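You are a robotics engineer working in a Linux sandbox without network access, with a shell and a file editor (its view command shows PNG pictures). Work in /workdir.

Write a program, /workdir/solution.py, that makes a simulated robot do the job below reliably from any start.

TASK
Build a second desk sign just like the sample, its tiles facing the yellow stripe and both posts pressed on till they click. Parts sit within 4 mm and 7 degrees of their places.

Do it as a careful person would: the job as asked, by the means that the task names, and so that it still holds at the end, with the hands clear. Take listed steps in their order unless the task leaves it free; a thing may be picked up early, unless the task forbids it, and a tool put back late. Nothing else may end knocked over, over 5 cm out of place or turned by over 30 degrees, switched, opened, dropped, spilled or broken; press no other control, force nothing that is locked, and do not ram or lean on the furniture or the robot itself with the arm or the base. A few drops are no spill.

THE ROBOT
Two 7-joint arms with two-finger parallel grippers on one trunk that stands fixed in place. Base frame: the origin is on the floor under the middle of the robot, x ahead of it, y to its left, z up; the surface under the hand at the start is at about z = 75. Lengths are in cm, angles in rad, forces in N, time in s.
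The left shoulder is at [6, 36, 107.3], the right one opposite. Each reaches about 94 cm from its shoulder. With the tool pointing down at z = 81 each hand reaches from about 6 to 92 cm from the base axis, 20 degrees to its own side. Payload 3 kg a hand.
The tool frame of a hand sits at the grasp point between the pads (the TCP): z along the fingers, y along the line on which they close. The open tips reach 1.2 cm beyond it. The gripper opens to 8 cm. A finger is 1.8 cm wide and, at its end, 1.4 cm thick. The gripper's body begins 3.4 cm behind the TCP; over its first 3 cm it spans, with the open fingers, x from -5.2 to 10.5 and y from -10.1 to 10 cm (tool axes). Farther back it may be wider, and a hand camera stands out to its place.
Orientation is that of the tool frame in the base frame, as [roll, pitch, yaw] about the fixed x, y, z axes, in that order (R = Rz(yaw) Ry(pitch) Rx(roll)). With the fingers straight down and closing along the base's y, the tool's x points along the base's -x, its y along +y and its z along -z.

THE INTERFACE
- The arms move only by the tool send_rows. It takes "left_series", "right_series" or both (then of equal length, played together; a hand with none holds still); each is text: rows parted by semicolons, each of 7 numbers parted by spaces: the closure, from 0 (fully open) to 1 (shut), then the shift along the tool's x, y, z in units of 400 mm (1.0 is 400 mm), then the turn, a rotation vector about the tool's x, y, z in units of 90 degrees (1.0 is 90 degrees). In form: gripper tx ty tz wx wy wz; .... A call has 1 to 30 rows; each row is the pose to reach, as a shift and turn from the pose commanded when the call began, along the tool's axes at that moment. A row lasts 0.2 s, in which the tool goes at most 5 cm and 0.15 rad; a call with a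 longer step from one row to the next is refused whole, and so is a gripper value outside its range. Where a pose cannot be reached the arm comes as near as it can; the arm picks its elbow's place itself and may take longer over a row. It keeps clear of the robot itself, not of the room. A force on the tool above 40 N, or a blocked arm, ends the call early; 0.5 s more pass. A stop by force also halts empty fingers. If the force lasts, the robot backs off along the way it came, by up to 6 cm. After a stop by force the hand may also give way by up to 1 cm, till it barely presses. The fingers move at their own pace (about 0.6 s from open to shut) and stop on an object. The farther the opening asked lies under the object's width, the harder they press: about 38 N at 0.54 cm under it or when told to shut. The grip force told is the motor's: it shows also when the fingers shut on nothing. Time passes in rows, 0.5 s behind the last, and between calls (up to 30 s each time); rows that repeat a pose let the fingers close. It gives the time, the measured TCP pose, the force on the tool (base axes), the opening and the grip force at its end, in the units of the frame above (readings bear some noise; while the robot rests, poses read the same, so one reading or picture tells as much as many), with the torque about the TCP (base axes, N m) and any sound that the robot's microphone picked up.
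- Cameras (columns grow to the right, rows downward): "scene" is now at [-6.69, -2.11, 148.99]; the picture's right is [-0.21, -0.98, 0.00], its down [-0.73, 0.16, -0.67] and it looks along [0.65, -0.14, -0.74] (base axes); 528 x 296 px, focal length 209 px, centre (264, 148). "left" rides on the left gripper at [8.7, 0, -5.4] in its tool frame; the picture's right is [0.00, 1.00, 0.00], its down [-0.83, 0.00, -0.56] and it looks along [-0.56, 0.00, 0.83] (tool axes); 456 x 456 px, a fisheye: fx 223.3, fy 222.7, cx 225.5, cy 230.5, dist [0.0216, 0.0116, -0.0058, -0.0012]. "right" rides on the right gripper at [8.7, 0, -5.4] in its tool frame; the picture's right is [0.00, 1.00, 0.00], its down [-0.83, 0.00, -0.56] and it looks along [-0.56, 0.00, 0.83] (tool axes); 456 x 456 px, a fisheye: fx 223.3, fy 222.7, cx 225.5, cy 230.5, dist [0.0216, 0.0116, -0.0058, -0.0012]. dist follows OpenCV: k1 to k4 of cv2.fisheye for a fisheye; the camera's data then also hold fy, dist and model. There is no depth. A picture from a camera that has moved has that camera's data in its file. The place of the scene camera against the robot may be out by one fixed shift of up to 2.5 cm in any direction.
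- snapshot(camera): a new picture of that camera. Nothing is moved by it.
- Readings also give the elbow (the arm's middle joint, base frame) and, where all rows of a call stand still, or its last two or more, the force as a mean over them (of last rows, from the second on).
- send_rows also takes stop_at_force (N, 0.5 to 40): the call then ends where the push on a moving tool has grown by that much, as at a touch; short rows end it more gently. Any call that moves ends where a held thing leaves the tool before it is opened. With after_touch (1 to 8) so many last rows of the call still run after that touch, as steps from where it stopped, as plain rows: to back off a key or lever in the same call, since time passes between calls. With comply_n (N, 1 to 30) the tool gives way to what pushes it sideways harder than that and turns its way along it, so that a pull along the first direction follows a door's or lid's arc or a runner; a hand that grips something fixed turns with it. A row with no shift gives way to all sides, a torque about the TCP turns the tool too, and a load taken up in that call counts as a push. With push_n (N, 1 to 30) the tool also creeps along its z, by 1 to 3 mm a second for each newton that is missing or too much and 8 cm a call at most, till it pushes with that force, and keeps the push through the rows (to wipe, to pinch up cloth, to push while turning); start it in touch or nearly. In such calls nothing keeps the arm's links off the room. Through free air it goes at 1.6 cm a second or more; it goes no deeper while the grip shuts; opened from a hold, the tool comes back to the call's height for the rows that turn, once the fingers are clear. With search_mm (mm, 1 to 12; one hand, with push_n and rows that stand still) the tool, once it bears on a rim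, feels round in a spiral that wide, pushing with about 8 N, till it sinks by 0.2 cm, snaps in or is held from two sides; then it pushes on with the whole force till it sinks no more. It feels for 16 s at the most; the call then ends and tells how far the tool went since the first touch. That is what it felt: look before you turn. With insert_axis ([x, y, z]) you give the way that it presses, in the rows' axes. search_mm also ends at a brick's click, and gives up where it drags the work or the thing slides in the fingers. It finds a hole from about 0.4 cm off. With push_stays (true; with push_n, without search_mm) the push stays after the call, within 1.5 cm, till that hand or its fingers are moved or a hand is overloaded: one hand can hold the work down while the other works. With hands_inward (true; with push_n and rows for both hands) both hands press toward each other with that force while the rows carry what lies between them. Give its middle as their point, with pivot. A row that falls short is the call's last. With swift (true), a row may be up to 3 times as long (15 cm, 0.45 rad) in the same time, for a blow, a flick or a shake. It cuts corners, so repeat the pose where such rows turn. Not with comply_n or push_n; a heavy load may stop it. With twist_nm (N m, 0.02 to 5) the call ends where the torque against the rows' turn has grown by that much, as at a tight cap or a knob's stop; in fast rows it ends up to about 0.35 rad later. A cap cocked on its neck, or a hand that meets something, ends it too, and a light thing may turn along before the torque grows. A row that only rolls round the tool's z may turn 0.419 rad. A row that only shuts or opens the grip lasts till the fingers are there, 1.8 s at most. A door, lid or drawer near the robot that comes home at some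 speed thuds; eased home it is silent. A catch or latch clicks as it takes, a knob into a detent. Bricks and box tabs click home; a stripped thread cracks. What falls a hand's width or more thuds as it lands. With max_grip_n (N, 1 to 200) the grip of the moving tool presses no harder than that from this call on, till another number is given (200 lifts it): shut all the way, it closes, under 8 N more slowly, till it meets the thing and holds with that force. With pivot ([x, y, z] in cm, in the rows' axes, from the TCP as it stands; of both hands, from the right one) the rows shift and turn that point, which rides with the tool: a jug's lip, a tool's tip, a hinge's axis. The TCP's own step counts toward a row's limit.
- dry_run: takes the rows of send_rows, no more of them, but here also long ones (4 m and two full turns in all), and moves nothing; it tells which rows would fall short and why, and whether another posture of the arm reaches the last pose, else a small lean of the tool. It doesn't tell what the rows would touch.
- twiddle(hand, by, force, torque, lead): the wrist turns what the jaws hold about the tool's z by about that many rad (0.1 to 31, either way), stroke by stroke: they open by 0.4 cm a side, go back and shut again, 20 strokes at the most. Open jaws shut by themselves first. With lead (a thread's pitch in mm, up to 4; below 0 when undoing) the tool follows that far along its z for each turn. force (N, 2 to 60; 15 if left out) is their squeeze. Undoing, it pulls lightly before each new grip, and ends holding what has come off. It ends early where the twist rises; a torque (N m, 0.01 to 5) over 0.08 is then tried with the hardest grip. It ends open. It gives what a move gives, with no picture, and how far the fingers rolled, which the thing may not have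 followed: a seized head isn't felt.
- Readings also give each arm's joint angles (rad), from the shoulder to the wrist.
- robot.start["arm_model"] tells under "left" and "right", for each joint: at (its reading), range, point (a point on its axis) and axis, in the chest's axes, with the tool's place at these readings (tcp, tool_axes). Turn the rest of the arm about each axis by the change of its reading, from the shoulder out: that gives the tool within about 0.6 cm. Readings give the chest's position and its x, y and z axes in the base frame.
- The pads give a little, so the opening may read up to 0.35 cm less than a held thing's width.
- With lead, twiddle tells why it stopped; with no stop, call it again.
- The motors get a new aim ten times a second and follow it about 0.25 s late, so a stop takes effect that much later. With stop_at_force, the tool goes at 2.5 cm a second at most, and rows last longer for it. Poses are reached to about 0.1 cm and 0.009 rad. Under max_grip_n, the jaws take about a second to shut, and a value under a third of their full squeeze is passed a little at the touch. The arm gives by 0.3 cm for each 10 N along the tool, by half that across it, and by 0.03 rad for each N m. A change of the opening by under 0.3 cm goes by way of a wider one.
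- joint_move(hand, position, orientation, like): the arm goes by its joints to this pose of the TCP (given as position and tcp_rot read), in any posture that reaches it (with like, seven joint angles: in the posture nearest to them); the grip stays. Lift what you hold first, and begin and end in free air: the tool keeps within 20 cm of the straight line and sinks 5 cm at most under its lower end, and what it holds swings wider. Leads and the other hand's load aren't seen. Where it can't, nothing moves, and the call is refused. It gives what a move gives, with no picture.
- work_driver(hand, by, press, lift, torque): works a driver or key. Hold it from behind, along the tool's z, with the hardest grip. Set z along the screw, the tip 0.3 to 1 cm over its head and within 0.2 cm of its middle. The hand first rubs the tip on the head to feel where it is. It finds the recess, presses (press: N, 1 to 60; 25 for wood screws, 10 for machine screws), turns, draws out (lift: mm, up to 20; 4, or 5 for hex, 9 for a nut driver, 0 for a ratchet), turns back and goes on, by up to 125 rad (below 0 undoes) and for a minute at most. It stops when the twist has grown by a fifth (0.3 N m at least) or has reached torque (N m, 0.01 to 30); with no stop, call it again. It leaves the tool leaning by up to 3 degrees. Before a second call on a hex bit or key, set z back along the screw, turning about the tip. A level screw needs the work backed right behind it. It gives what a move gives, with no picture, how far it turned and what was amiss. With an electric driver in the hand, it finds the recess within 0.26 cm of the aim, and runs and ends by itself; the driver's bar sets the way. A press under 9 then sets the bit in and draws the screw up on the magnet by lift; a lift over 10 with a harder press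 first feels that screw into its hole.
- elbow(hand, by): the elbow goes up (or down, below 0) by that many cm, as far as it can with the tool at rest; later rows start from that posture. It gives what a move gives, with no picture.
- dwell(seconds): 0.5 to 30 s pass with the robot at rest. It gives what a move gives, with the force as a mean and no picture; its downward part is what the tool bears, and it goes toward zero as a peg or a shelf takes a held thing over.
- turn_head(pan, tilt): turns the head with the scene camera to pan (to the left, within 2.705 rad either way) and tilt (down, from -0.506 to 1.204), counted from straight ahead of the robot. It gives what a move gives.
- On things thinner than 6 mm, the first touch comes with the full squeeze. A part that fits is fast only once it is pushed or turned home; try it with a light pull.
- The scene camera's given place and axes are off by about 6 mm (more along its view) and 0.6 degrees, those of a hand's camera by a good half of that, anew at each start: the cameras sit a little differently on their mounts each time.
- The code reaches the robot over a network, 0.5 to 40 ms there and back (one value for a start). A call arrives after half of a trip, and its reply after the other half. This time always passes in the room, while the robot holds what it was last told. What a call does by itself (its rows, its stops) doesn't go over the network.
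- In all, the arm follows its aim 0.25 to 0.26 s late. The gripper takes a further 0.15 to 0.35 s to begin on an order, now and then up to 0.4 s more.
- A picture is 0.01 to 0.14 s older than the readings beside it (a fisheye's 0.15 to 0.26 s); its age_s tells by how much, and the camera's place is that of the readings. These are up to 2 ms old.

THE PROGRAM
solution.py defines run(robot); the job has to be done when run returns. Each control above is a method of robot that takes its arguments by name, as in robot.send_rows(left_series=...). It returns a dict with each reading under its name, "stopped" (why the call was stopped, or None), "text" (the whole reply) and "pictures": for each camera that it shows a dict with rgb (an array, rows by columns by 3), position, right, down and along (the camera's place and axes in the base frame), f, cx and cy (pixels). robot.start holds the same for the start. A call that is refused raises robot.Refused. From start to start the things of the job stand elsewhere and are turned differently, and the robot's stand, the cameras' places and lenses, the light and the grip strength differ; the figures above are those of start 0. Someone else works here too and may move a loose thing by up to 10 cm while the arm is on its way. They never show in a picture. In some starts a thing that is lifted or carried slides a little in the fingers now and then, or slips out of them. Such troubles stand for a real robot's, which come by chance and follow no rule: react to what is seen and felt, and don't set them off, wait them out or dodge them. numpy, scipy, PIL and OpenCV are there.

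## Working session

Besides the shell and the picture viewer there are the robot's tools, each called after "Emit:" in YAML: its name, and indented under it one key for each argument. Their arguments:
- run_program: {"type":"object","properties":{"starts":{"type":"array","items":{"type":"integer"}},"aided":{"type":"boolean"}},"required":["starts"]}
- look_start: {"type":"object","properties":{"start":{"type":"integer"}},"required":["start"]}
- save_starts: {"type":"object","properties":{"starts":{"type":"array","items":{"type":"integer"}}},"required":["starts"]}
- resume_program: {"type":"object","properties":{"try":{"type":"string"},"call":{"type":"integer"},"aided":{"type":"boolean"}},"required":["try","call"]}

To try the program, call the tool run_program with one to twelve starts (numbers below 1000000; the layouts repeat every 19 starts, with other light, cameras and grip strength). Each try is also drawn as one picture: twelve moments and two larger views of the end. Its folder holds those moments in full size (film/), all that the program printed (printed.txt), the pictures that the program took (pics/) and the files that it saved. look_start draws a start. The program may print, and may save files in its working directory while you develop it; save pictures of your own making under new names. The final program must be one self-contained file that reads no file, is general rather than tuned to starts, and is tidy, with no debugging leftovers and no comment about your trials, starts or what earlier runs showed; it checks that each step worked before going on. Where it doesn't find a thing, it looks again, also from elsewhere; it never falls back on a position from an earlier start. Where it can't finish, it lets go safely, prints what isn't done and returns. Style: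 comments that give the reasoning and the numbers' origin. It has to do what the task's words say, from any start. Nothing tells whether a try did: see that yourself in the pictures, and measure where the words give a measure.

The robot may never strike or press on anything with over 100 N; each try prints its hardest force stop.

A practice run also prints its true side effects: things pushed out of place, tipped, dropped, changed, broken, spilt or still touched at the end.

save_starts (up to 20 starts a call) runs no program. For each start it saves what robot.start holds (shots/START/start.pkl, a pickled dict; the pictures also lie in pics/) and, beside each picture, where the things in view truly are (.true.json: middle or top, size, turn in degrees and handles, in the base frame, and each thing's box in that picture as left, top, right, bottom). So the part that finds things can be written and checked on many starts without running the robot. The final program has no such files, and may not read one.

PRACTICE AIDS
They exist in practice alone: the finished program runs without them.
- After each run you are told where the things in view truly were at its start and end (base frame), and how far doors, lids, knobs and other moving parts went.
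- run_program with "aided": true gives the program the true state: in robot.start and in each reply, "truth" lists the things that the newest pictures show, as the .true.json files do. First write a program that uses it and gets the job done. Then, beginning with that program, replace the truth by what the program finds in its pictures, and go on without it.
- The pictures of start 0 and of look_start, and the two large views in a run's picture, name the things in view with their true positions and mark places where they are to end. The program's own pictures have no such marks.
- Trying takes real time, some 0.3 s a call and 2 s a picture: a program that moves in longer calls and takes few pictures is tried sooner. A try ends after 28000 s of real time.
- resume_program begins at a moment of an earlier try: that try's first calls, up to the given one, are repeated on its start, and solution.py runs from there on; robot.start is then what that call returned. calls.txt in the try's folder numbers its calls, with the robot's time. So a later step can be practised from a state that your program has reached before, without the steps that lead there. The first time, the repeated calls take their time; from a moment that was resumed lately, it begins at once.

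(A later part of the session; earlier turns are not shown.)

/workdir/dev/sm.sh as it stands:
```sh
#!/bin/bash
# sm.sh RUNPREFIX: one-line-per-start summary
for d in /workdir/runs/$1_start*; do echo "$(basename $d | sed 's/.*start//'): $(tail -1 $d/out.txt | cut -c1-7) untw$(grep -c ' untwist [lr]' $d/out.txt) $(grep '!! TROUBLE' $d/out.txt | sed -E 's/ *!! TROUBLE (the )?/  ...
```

Emit:
run_program:
  starts: [78,82,84,79,83,89]
  aided: true

```text
start 78: the program ran to its end; ended at 1583 s after 939 calls; force stops 0; side effects: none; picture: runs/016_start78/film.png
truly, at the start (base frame, cm): sign foot middle [57.9, -3.5, 76.5], turned -63.0 degrees; number eight tile middle [64.1, 26.1, 79.0], turned -83.0 degrees; number two tile middle [65.7, 13.0, 79.0], turned -83.0 degrees; arrow tile middle [72.4, 27.1, 79.0], turned -83.0 degrees; number four tile middle [73.3, 20.6, 79.0], turned -83.0 degrees; top rail middle [71.7, -40.3, 76.6], turned 116.0 degrees; sign post middle [61.8, -22.0, 75.8], turned -175.0 degrees; sign post middle [68.6, -21.9, 77.7], turned -125.0 degrees; number three tile middle [64.9, 19.5, 79.0], turned -83.0 degrees; tile holder middle [69.1, 20.1, 76.1], turned -83.0 degrees; number six tile middle [74.1, 14.0, 79.0], turned -83.0 degrees; post holder middle [67.7, -30.4, 76.0], turned -90.0 degrees
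truly, at the end (base frame, cm): sign foot middle [57.9, -3.5, 76.5], turned -63.0 degrees; number eight tile middle [58.8, -5.3, 78.8], turned -63.0 degrees; number two tile middle [54.8, 2.5, 78.8], turned -63.0 degrees; arrow tile middle [60.8, -9.2, 78.8], turned -63.0 degrees; number four tile middle [56.8, -1.4, 78.8], turned -63.0 degrees; top rail middle [57.8, -3.6, 82.0], turned -63.0 degrees; sign post middle [53.4, 5.3, 79.8], turned 31.0 degrees; sign post middle [62.4, -12.3, 79.8], turned -102.0 degrees; post holder middle [67.7, -30.4, 76.0], turned -90.0 degrees; stapler arm middle [63.1, -75.1, 79.1], turned to -0.0 degrees (shut 0.0, open 9.0); stapler middle [63.0, -75.0, 76.6], turned -20.0 degrees; sample sign middle [90.4, -34.8, 80.2], turned -85.0 degrees; number three tile middle [64.9, 19.5, 79.0], turned -83.0 degrees; highlighter middle [79.0, -75.0, 75.9], turned -10.0 degrees; tile holder middle [69.1, 20.1, 76.1], turned -83.0 degrees; front right aerial middle [97.0, 35.3, 82.0], turned to -16.2 degrees (shut 0.0, open -75.0)
truly, parts that move: front right aerial turns from 0 (shut) to -75 (open) degrees: -16.2 at the start, -16.2 to -16.2 on the way, -16.2 at the end; stapler arm turns from 0 (shut) to 9 (open) degrees: -0 at the start, -0 to -0 on the way, -0 at the end; router power button slides from 0 (shut) to 2 (open) mm: -0 at the start, -0 to -0 on the way, -0 at the end; tape end slides from 0 (shut) to 90 (open) mm: 0 at the start, 0 to 0 on the way, 0 at the end; right aerial turns from 0 (shut) to -75 (open) degrees: -5.1 at the start, -5.1 to -5.1 on the way, -5.1 at the end; cable flap turns from 0 (shut) to 100 (open) degrees: 27 at the start, 27 to 27 on the way, 27 at the end
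The sign is built.

start 82: the program ran to its end; ended at 2872 s after 1265 calls; force stops 0; side effects: none; picture: runs/016_start82/film.png
truly, at the start (base frame, cm): sign foot middle [41.2, 8.0, 76.5], turned 102.0 degrees; number eight tile middle [51.3, 29.3, 79.0], turned -88.0 degrees; number two tile middle [51.7, 16.2, 79.0], turned -88.0 degrees; arrow tile middle [59.7, 29.6, 79.0], turned -88.0 degrees; number four tile middle [59.9, 23.0, 79.0], turned -88.0 degrees; top rail middle [54.3, -21.1, 75.8], turned 0.0 degrees; sign post middle [61.1, -24.8, 78.9], turned 136.0 degrees; sign post middle [44.8, -26.5, 78.9], turned -55.0 degrees; number three tile middle [51.5, 22.8, 79.0], turned -88.0 degrees; sample sign middle [72.8, -34.1, 80.2], turned -98.0 degrees; number six tile middle [60.1, 16.4, 79.0], turned -88.0 degrees; post holder middle [53.5, -30.0, 76.0], turned -90.0 degrees; clear tape roll middle [75.1, -17.2, 75.6], turned -90.0 degrees; tile holder middle [55.7, 22.9, 76.1], turned -88.0 degrees; empty tape core middle [77.2, -1.7, 78.7], turned 100.0 degrees; tape spindle middle [77.2, -1.3, 78.7], turned 90.0 degrees
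truly, at the end (base frame, cm): sign foot middle [41.2, 7.9, 76.5], turned 102.0 degrees; number eight tile middle [40.7, 10.0, 78.8], turned 102.0 degrees; number two tile middle [42.6, 1.4, 78.8], turned 102.0 degrees; arrow tile middle [39.8, 14.4, 78.8], turned 102.0 degrees; top rail middle [41.2, 7.9, 81.6], turned -78.0 degrees; sign post middle [39.2, 17.6, 79.8], turned 127.0 degrees; sign post middle [43.2, -1.7, 79.8], turned -83.0 degrees; sample sign middle [72.8, -34.1, 80.2], turned -98.0 degrees; front right aerial middle [82.0, 35.3, 82.0], turned to -16.2 degrees (shut 0.0, open -75.0); network plug middle [82.6, 42.9, 77.9], turned -99.0 degrees; router power plug middle [84.8, 52.3, 77.7], turned -99.0 degrees; sticky note middle [89.0, 46.5, 81.4], turned -88.0 degrees; post holder middle [53.5, -30.0, 76.0], turned -90.0 degrees; highlighter middle [64.0, -75.0, 75.9], turned -10.0 degrees; right aerial middle [90.8, 31.2, 82.4], turned to -5.1 degrees (shut 0.0, open -75.0); stapler arm middle [48.1, -75.1, 79.1], turned to -0.0 degrees (shut 0.0, open 9.0)
truly, parts that move: front right aerial turns from 0 (shut) to -75 (open) degrees: -16.2 at the start, -16.2 to -16.2 on the way, -16.2 at the end; front left aerial turns from 0 (shut) to 75 (open) degrees: 63.7 at the start, 63.7 to 63.7 on the way, 63.7 at the end; left aerial turns from 0 (shut) to -75 (open) degrees: -11.8 at the start, -11.8 to -11.8 on the way, -11.8 at the end; right aerial turns from 0 (shut) to -75 (open) degrees: -5.1 at the start, -5.1 to -5.1 on the way, -5.1 at the end; rear right aerial turns from 0 (shut) to 75 (open) degrees: 8.5 at the start, 8.5 to 8.5 on the way, 8.5 at the end; router power button slides from 0 (shut) to 2 (open) mm: -0 at the start,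 -0 to -0 on the way, -0 at the end; wi-fi button slides from 0 (shut) to 2 (open) mm: -0 at the start, -0 to -0 on the way, -0 at the end; stapler arm turns from 0 (shut) to 9 (open) degrees: -0 at the start, -0 to -0 on the way, -0 at the end
Not done: left post, right post, tile 1, tile 2, tile 3, tile 4, rail.

start 84: the program ran to its end; ended at 859 s after 459 calls; force stops 0; side effects: none; picture: runs/016_start84/film.png
truly, at the start (base frame, cm): sign foot middle [78.9, -8.3, 76.5], turned -50.0 degrees; number eight tile middle [74.9, 30.5, 79.0], turned -89.0 degrees; number two tile middle [75.0, 17.3, 79.0], turned -89.0 degrees; arrow tile middle [83.3, 30.6, 79.0], turned -89.0 degrees; number four tile middle [83.3, 24.0, 79.0], turned -89.0 degrees; top rail middle [74.3, -21.3, 76.1], turned 5.0 degrees; sign post middle [59.6, -14.2, 77.7], turned -60.0 degrees; sign post middle [61.7, -0.5, 77.7], turned -91.0 degrees; post holder middle [72.0, -30.2, 76.0], turned -87.0 degrees; number three tile middle [74.9, 23.9, 79.0], turned -89.0 degrees; tile holder middle [79.1, 23.9, 76.1], turned -89.0 degrees; number six tile middle [83.4, 17.4, 79.0], turned -89.0 degrees
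truly, at the end (base frame, cm): sign foot middle [67.5, -2.5, 76.5], turned -83.0 degrees; number eight tile middle [74.9, 30.5, 79.0], turned -89.0 degrees; number two tile middle [75.0, 17.3, 79.0], turned -89.0 degrees; arrow tile middle [83.3, 30.6, 79.0], turned -89.0 degrees; number four tile middle [83.3, 24.0, 79.0], turned -89.0 degrees; top rail middle [77.4, -17.5, 75.8], turned 5.0 degrees; sign post middle [59.6, -14.2, 77.7], turned -60.0 degrees; sign post middle [63.8, 4.5, 78.7], turned -125.0 degrees; number six tile middle [83.4, 17.4, 79.0], turned -89.0 degrees; number three tile middle [74.9, 23.9, 79.0], turned -89.0 degrees; tile holder middle [79.1, 23.9, 76.1], turned -89.0 degrees; tape dispenser middle [96.2, -1.3, 77.6], turned -90.0 degrees; tape spindle middle [97.2, -1.3, 78.7], turned 90.0 degrees; empty tape core middle [97.2, -1.7, 78.7], turned 100.0 degrees; clear tape roll middle [95.1, -17.2, 75.6], turned -90.0 degrees; post holder middle [72.0, -30.2, 76.0], turned -87.0 degrees
truly, parts that move: stapler arm turns from 0 (shut) to 9 (open) degrees: -0 at the start, -0 to -0 on the way, -0 at the end; front right aerial turns from 0 (shut) to -75 (open) degrees: -16.2 at the start, -16.2 to -16.2 on the way, -16.2 at the end; tape end slides from 0 (shut) to 90 (open) mm: 0 at the start, 0 to 0 on the way, 0 at the end; right aerial turns from 0 (shut) to -75 (open) degrees: -5.1 at the start, -5.1 to -5.1 on the way, -5.1 at the end; cable flap turns from 0 (shut) to 100 (open) degrees: 27 at the start, 27 to 27 on the way, 27 at the end
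EXCEPTION           ^^^^^^^^^^^^^^^^^^^^^^^^^^^^^^^^^^^^^^
RuntimeError: repeats: Looking again: a post is not where it was seen.

start 79: the program ran to its end; ended at 678 s after 460 calls; force stops 0; side effects: none; picture: runs/016_start79/film.png
truly, at the start (base frame, cm): sign foot middle [65.5, -5.7, 76.5], turned -94.0 degrees; number eight tile middle [53.3, 29.3, 79.0], turned -91.0 degrees; number two tile middle [53.0, 16.1, 79.0], turned -91.0 degrees; arrow tile middle [61.7, 29.2, 79.0], turned -91.0 degrees; number four tile middle [61.5, 22.6, 79.0], turned -91.0 degrees; top rail middle [42.3, -6.4, 75.8], turned 81.0 degrees; sign post middle [51.3, 2.8, 77.7], turned 59.0 degrees; sign post middle [58.4, -37.3, 77.7], turned 135.0 degrees; clear tape roll middle [75.1, -17.2, 75.6], turned -90.0 degrees; post holder middle [51.6, -26.5, 76.0], turned -91.0 degrees; empty tape core middle [77.2, -1.7, 78.7], turned 100.0 degrees; sample sign middle [74.2, -38.7, 80.2], turned -79.0 degrees; tape spindle middle [77.2, -1.3, 78.7], turned 90.0 degrees; tape dispenser middle [76.2, -1.3, 77.6], turned -90.0 degrees; number three tile middle [53.1, 22.7, 79.0], turned -91.0 degrees; front right aerial middle [82.0, 35.3, 82.0], turned to -16.2 degrees (shut 0.0, open -75.0)
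truly, at the end (base frame, cm): sign foot middle [65.5, -5.7, 76.5], turned -94.0 degrees; number eight tile middle [65.3, -7.8, 78.8], turned -95.0 degrees; number two tile middle [66.0, 1.0, 78.8], turned -95.0 degrees; arrow tile middle [65.0, -12.3, 78.8], turned -94.0 degrees; number four tile middle [65.7, -3.4, 78.8], turned -95.0 degrees; top rail middle [65.4, -5.6, 81.6], turned 86.0 degrees; sign post middle [66.2, 4.2, 79.8], turned 31.0 degrees; sign post middle [64.8, -15.5, 79.8], turned 107.0 degrees; sample sign middle [74.2, -38.7, 80.2], turned -79.0 degrees; front right aerial middle [82.0, 35.3, 82.0], turned to -16.2 degrees (shut 0.0, open -75.0); network plug middle [82.6, 42.9, 77.9], turned -99.0 degrees; router power plug middle [84.8, 52.3, 77.7], turned -99.0 degrees; router power button middle [85.1, 49.4, 77.9], slid to -0.0 (shut 0.0, open 0.2); sticky note middle [89.0, 46.5, 81.4], turned -88.0 degrees; wi-fi button middle [88.2, 40.5, 81.4], slid to -0.0 (shut 0.0, open 0.2); front left aerial middle [88.2, 60.4, 79.9], turned to 63.7 degrees (shut 0.0, open 75.0)
truly, parts that move: front right aerial turns from 0 (shut) to -75 (open) degrees: -16.2 at the start, -16.2 to -16.2 on the way, -16.2 at the end; front left aerial turns from 0 (shut) to 75 (open) degrees: 63.7 at the start, 63.7 to 63.7 on the way, 63.7 at the end; left aerial turns from 0 (shut) to -75 (open) degrees: -11.8 at the start, -11.8 to -11.8 on the way, -11.8 at the end; right aerial turns from 0 (shut) to -75 (open) degrees: -5.1 at the start, -5.1 to -5.1 on the way, -5.1 at the end; router power button slides from 0 (shut) to 2 (open) mm: -0 at the start, -0 to -0 on the way, -0 at the end; wi-fi button slides from 0 (shut) to 2 (open) mm: -0 at the start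, -0 to -0 on the way, -0 at the end; tape end slides from 0 (shut) to 90 (open) mm: 0 at the start, 0 to 0 on the way, 0 at the end; pairing button slides from 0 (shut) to 2 (open) mm: -0 at the start, -0 to -0 on the way, -0 at the end
The sign is built.

start 83: the program ran to its end; ended at 806 s after 483 calls; force stops 0; side effects: none; picture: runs/016_start83/film.png
truly, at the start (base frame, cm): sign foot middle [71.8, -0.3, 76.5], turned 87.0 degrees; number eight tile middle [68.6, 38.1, 79.0], turned -89.0 degrees; number two tile middle [68.9, 24.9, 79.0], turned -89.0 degrees; arrow tile middle [77.0, 38.3, 79.0], turned -89.0 degrees; number four tile middle [77.2, 31.7, 79.0], turned -89.0 degrees; top rail middle [81.9, -13.6, 76.1], turned 92.0 degrees; sign post middle [62.0, -2.1, 77.7], turned -27.0 degrees; sign post middle [69.2, -30.2, 77.7], turned 152.0 degrees; number three tile middle [68.8, 31.5, 79.0], turned -89.0 degrees; number six tile middle [77.3, 25.1, 79.0], turned -89.0 degrees; tile holder middle [73.0, 31.6, 76.1], turned -89.0 degrees; post holder middle [68.5, -20.0, 76.0], turned -90.0 degrees; clear tape roll middle [90.1, -7.2, 75.6], turned -90.0 degrees; sample sign middle [91.1, -24.8, 80.2], turned -81.0 degrees; front right aerial middle [97.0, 45.3, 82.0], turned to -16.2 degrees (shut 0.0, open -75.0); empty tape core middle [92.2, 8.4, 78.7], turned 100.0 degrees
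truly, at the end (base frame, cm): sign foot middle [71.8, -0.3, 76.5], turned 87.0 degrees; number eight tile middle [71.9, 2.0, 78.8], turned 87.0 degrees; number two tile middle [71.5, -6.9, 78.8], turned 87.0 degrees; arrow tile middle [69.9, 17.4, 77.8], turned -3.0 degrees; number four tile middle [71.7, -2.4, 78.8], turned 87.0 degrees; top rail middle [60.8, 20.0, 75.8], turned -92.0 degrees; sign post middle [71.3, -10.1, 79.8], turned -32.0 degrees; sign post middle [72.3, 9.6, 79.8], turned -150.0 degrees; post holder middle [68.5, -20.0, 76.0], turned -90.0 degrees; number six tile middle [77.3, 25.1, 79.0], turned -89.0 degrees; tape dispenser middle [91.2, 8.7, 77.6], turned -90.0 degrees; empty tape core middle [92.2, 8.4, 78.7], turned 100.0 degrees; tape spindle middle [92.2, 8.7, 78.7], turned 90.0 degrees; clear tape roll middle [90.1, -7.2, 75.6], turned -90.0 degrees; number three tile middle [68.8, 31.5, 79.0], turned -89.0 degrees; tile holder middle [73.0, 31.6, 76.1], turned -89.0 degrees
truly, parts that move: front right aerial turns from 0 (shut) to -75 (open) degrees: -16.2 at the start, -16.2 to -16.2 on the way, -16.2 at the end; stapler arm turns from 0 (shut) to 9 (open) degrees: -0 at the start, -0 to -0 on the way, -0 at the end; tape end slides from 0 (shut) to 90 (open) mm: 0 at the start, 0 to 0 on the way, 0 at the end; right aerial turns from 0 (shut) to -75 (open) degrees: -5.1 at the start, -5.1 to -5.1 on the way, -5.1 at the end; pairing button slides from 0 (shut) to 2 (open) mm: -0 at the start, -0 to -0 on the way, -0 at the end; wi-fi button slides from 0 (shut) to 2 (open) mm: -0 at the start, -0 to -0 on the way, -0 at the end; router power button slides from 0 (shut) to 2 (open) mm: -0 at the start, -0 to -0 on the way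, -0 at the end
EXCEPTION         ^^^^^^^^^^^^^^^^^^^^^^^^^^^^^^^^^^^^^^
RuntimeError: repeats: Looking again: the foot is not where it was seen.

start 89: the program ran to its end; ended at 653 s after 388 calls; force stops 0; side effects: none; picture: runs/016_start89/film.png
truly, at the start (base frame, cm): sign foot middle [53.8, 4.7, 76.5], turned 103.0 degrees; number eight tile middle [60.6, 36.5, 79.0], turned -74.0 degrees; number two tile middle [64.3, 23.9, 79.0], turned -74.0 degrees; arrow tile middle [68.7, 38.9, 79.0], turned -74.0 degrees; number four tile middle [70.5, 32.5, 79.0], turned -74.0 degrees; top rail middle [77.3, -19.6, 75.8], turned 99.0 degrees; sign post middle [71.4, -4.6, 77.7], turned 118.0 degrees; sign post middle [67.6, -6.3, 77.7], turned -117.0 degrees; post holder middle [63.5, -20.0, 76.0], turned -90.0 degrees; number three tile middle [62.4, 30.2, 79.0], turned -74.0 degrees; tile holder middle [66.5, 31.4, 76.1], turned -74.0 degrees; number six tile middle [72.3, 26.2, 79.0], turned -74.0 degrees; clear tape roll middle [85.1, -7.2, 75.6], turned -90.0 degrees; sample sign middle [86.6, -24.7, 80.2], turned -90.0 degrees
truly, at the end (base frame, cm): sign foot middle [53.8, 4.7, 76.5], turned 103.0 degrees; number eight tile middle [60.5, 36.5, 79.0], turned -74.0 degrees; number two tile middle [55.3, -1.6, 78.8], turned 104.0 degrees; arrow tile middle [68.6, 38.9, 79.0], turned -74.0 degrees; number four tile middle [67.5, 0.2, 77.8], turned 104.0 degrees; top rail middle [65.1, 10.2, 75.8], turned -51.0 degrees; sign post middle [51.5, 14.3, 79.8], turned 105.0 degrees; sign post middle [56.1, -4.9, 79.8], turned -133.0 degrees; stapler arm middle [58.1, -65.1, 79.1], turned to -0.0 degrees (shut 0.0,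 open 9.0); number three tile middle [62.4, 30.2, 79.0], turned -74.0 degrees; stapler middle [58.0, -65.0, 76.6], turned -20.0 degrees; highlighter middle [74.0, -65.0, 75.9], turned -10.0 degrees; number six tile middle [72.3, 26.2, 79.0], turned -74.0 degrees; post holder middle [63.5, -20.0, 76.0], turned -90.0 degrees; tile holder middle [66.4, 31.4, 76.1], turned -74.0 degrees; pen middle [68.0, -75.0, 75.5], turned -65.0 degrees
truly, parts that move: front right aerial turns from 0 (shut) to -75 (open) degrees: -16.2 at the start, -16.2 to -16.2 on the way, -16.2 at the end; stapler arm turns from 0 (shut) to 9 (open) degrees: -0 at the start, -0 to -0 on the way, -0 at the end; tape end slides from 0 (shut) to 90 (open) mm: 0 at the start, 0 to 0 on the way, 0 at the end; right aerial turns from 0 (shut) to -75 (open) degrees: -5.1 at the start, -5.1 to -5.1 on the way, -5.1 at the end; pairing button slides from 0 (shut) to 2 (open) mm: -0 at the start, -0 to -0 on the way, -0 at the end
EXCEPTION         ^^^^^^^^^^^^^^^^^^^^^^^^^^^^^^^^^^^^^^
RuntimeError: repeats: Looking again: the foot is not where it was seen.
```

```bash
cd /workdir/dev; ./sm.sh 016
```

```text
78: 1583.0  untw0 86 a rail is not in sight|404 post has slid in the fingers|491 post slipped out of the right hand|727 post has slid in the fingers|835 'right post' may not be in its place|912 tile has slid in the fingers|1073 tile slipped out of the left hand|1190 tile has slid in the fingers|1541 part jams on the way into its seat|
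79:  678.1  untw0 530 fingers did not close on the rail as t|
82: 2871.8  untw6 624 part jams on the way into its seat|643 part jams on the way into its seat|691 foot is not where it was seen|971 foot is not where it was seen|1228 foot is not where it was seen|1781 foot is not where it was seen|2575 foot is not where it was seen|2620 foot is not where it was seen|
83:  805.5  untw0 605 tile has slid in the fingers|668 foot is not where it was seen|715 foot is not where it was seen|761 foot is not where it was seen|805 foot is not where it was seen|
84:  858.6  untw0 292 post slipped out of the left hand|417 a post is not where it was seen|553 a post is not where it was seen|725 a post is not where it was seen|858 a post is not where it was seen|
89:  653.3  untw0 253 post has slid in the fingers|471 tile has slid in the fingers|523 foot is not where it was seen|566 foot is not where it was seen|608 foot is not where it was seen|653 foot is not where it was seen|
```

```bash
cd /workdir/dev; ls; wc -l m*.py
```

```text
bak5
build.sh
cal.pkl
data.py
dbg.py
e1.py
e2.py
e3.py
ed.py
events.py
ex1.py
ex2.py
ex3.py
ex4.py
ex5.py
ex6.py
ex7.py
ex_head.py
ex_lib.py
lg.sh
lowers.py
ls_truth.py
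m0_doc.py
m1_core.py
m2_view.py
m3_hand.py
m4_find.py
m5_room.py
m6_work.py
m7_job.py
show.py
sm.sh
t1.py
t2.py
t20.py
t21.py
t22.py
t3.py
t30.py
t31.py
t32.py
t33.py
t34.py
t35.py
t4.py
tplan.py
vis0.py
wi.py
x003.npy
x003tool.npy
    2 m0_doc.py
  121 m1_core.py
  234 m2_view.py
  182 m3_hand.py
  347 m4_find.py
  242 m5_room.py
  239 m6_work.py
  492 m7_job.py
 1859 total
```

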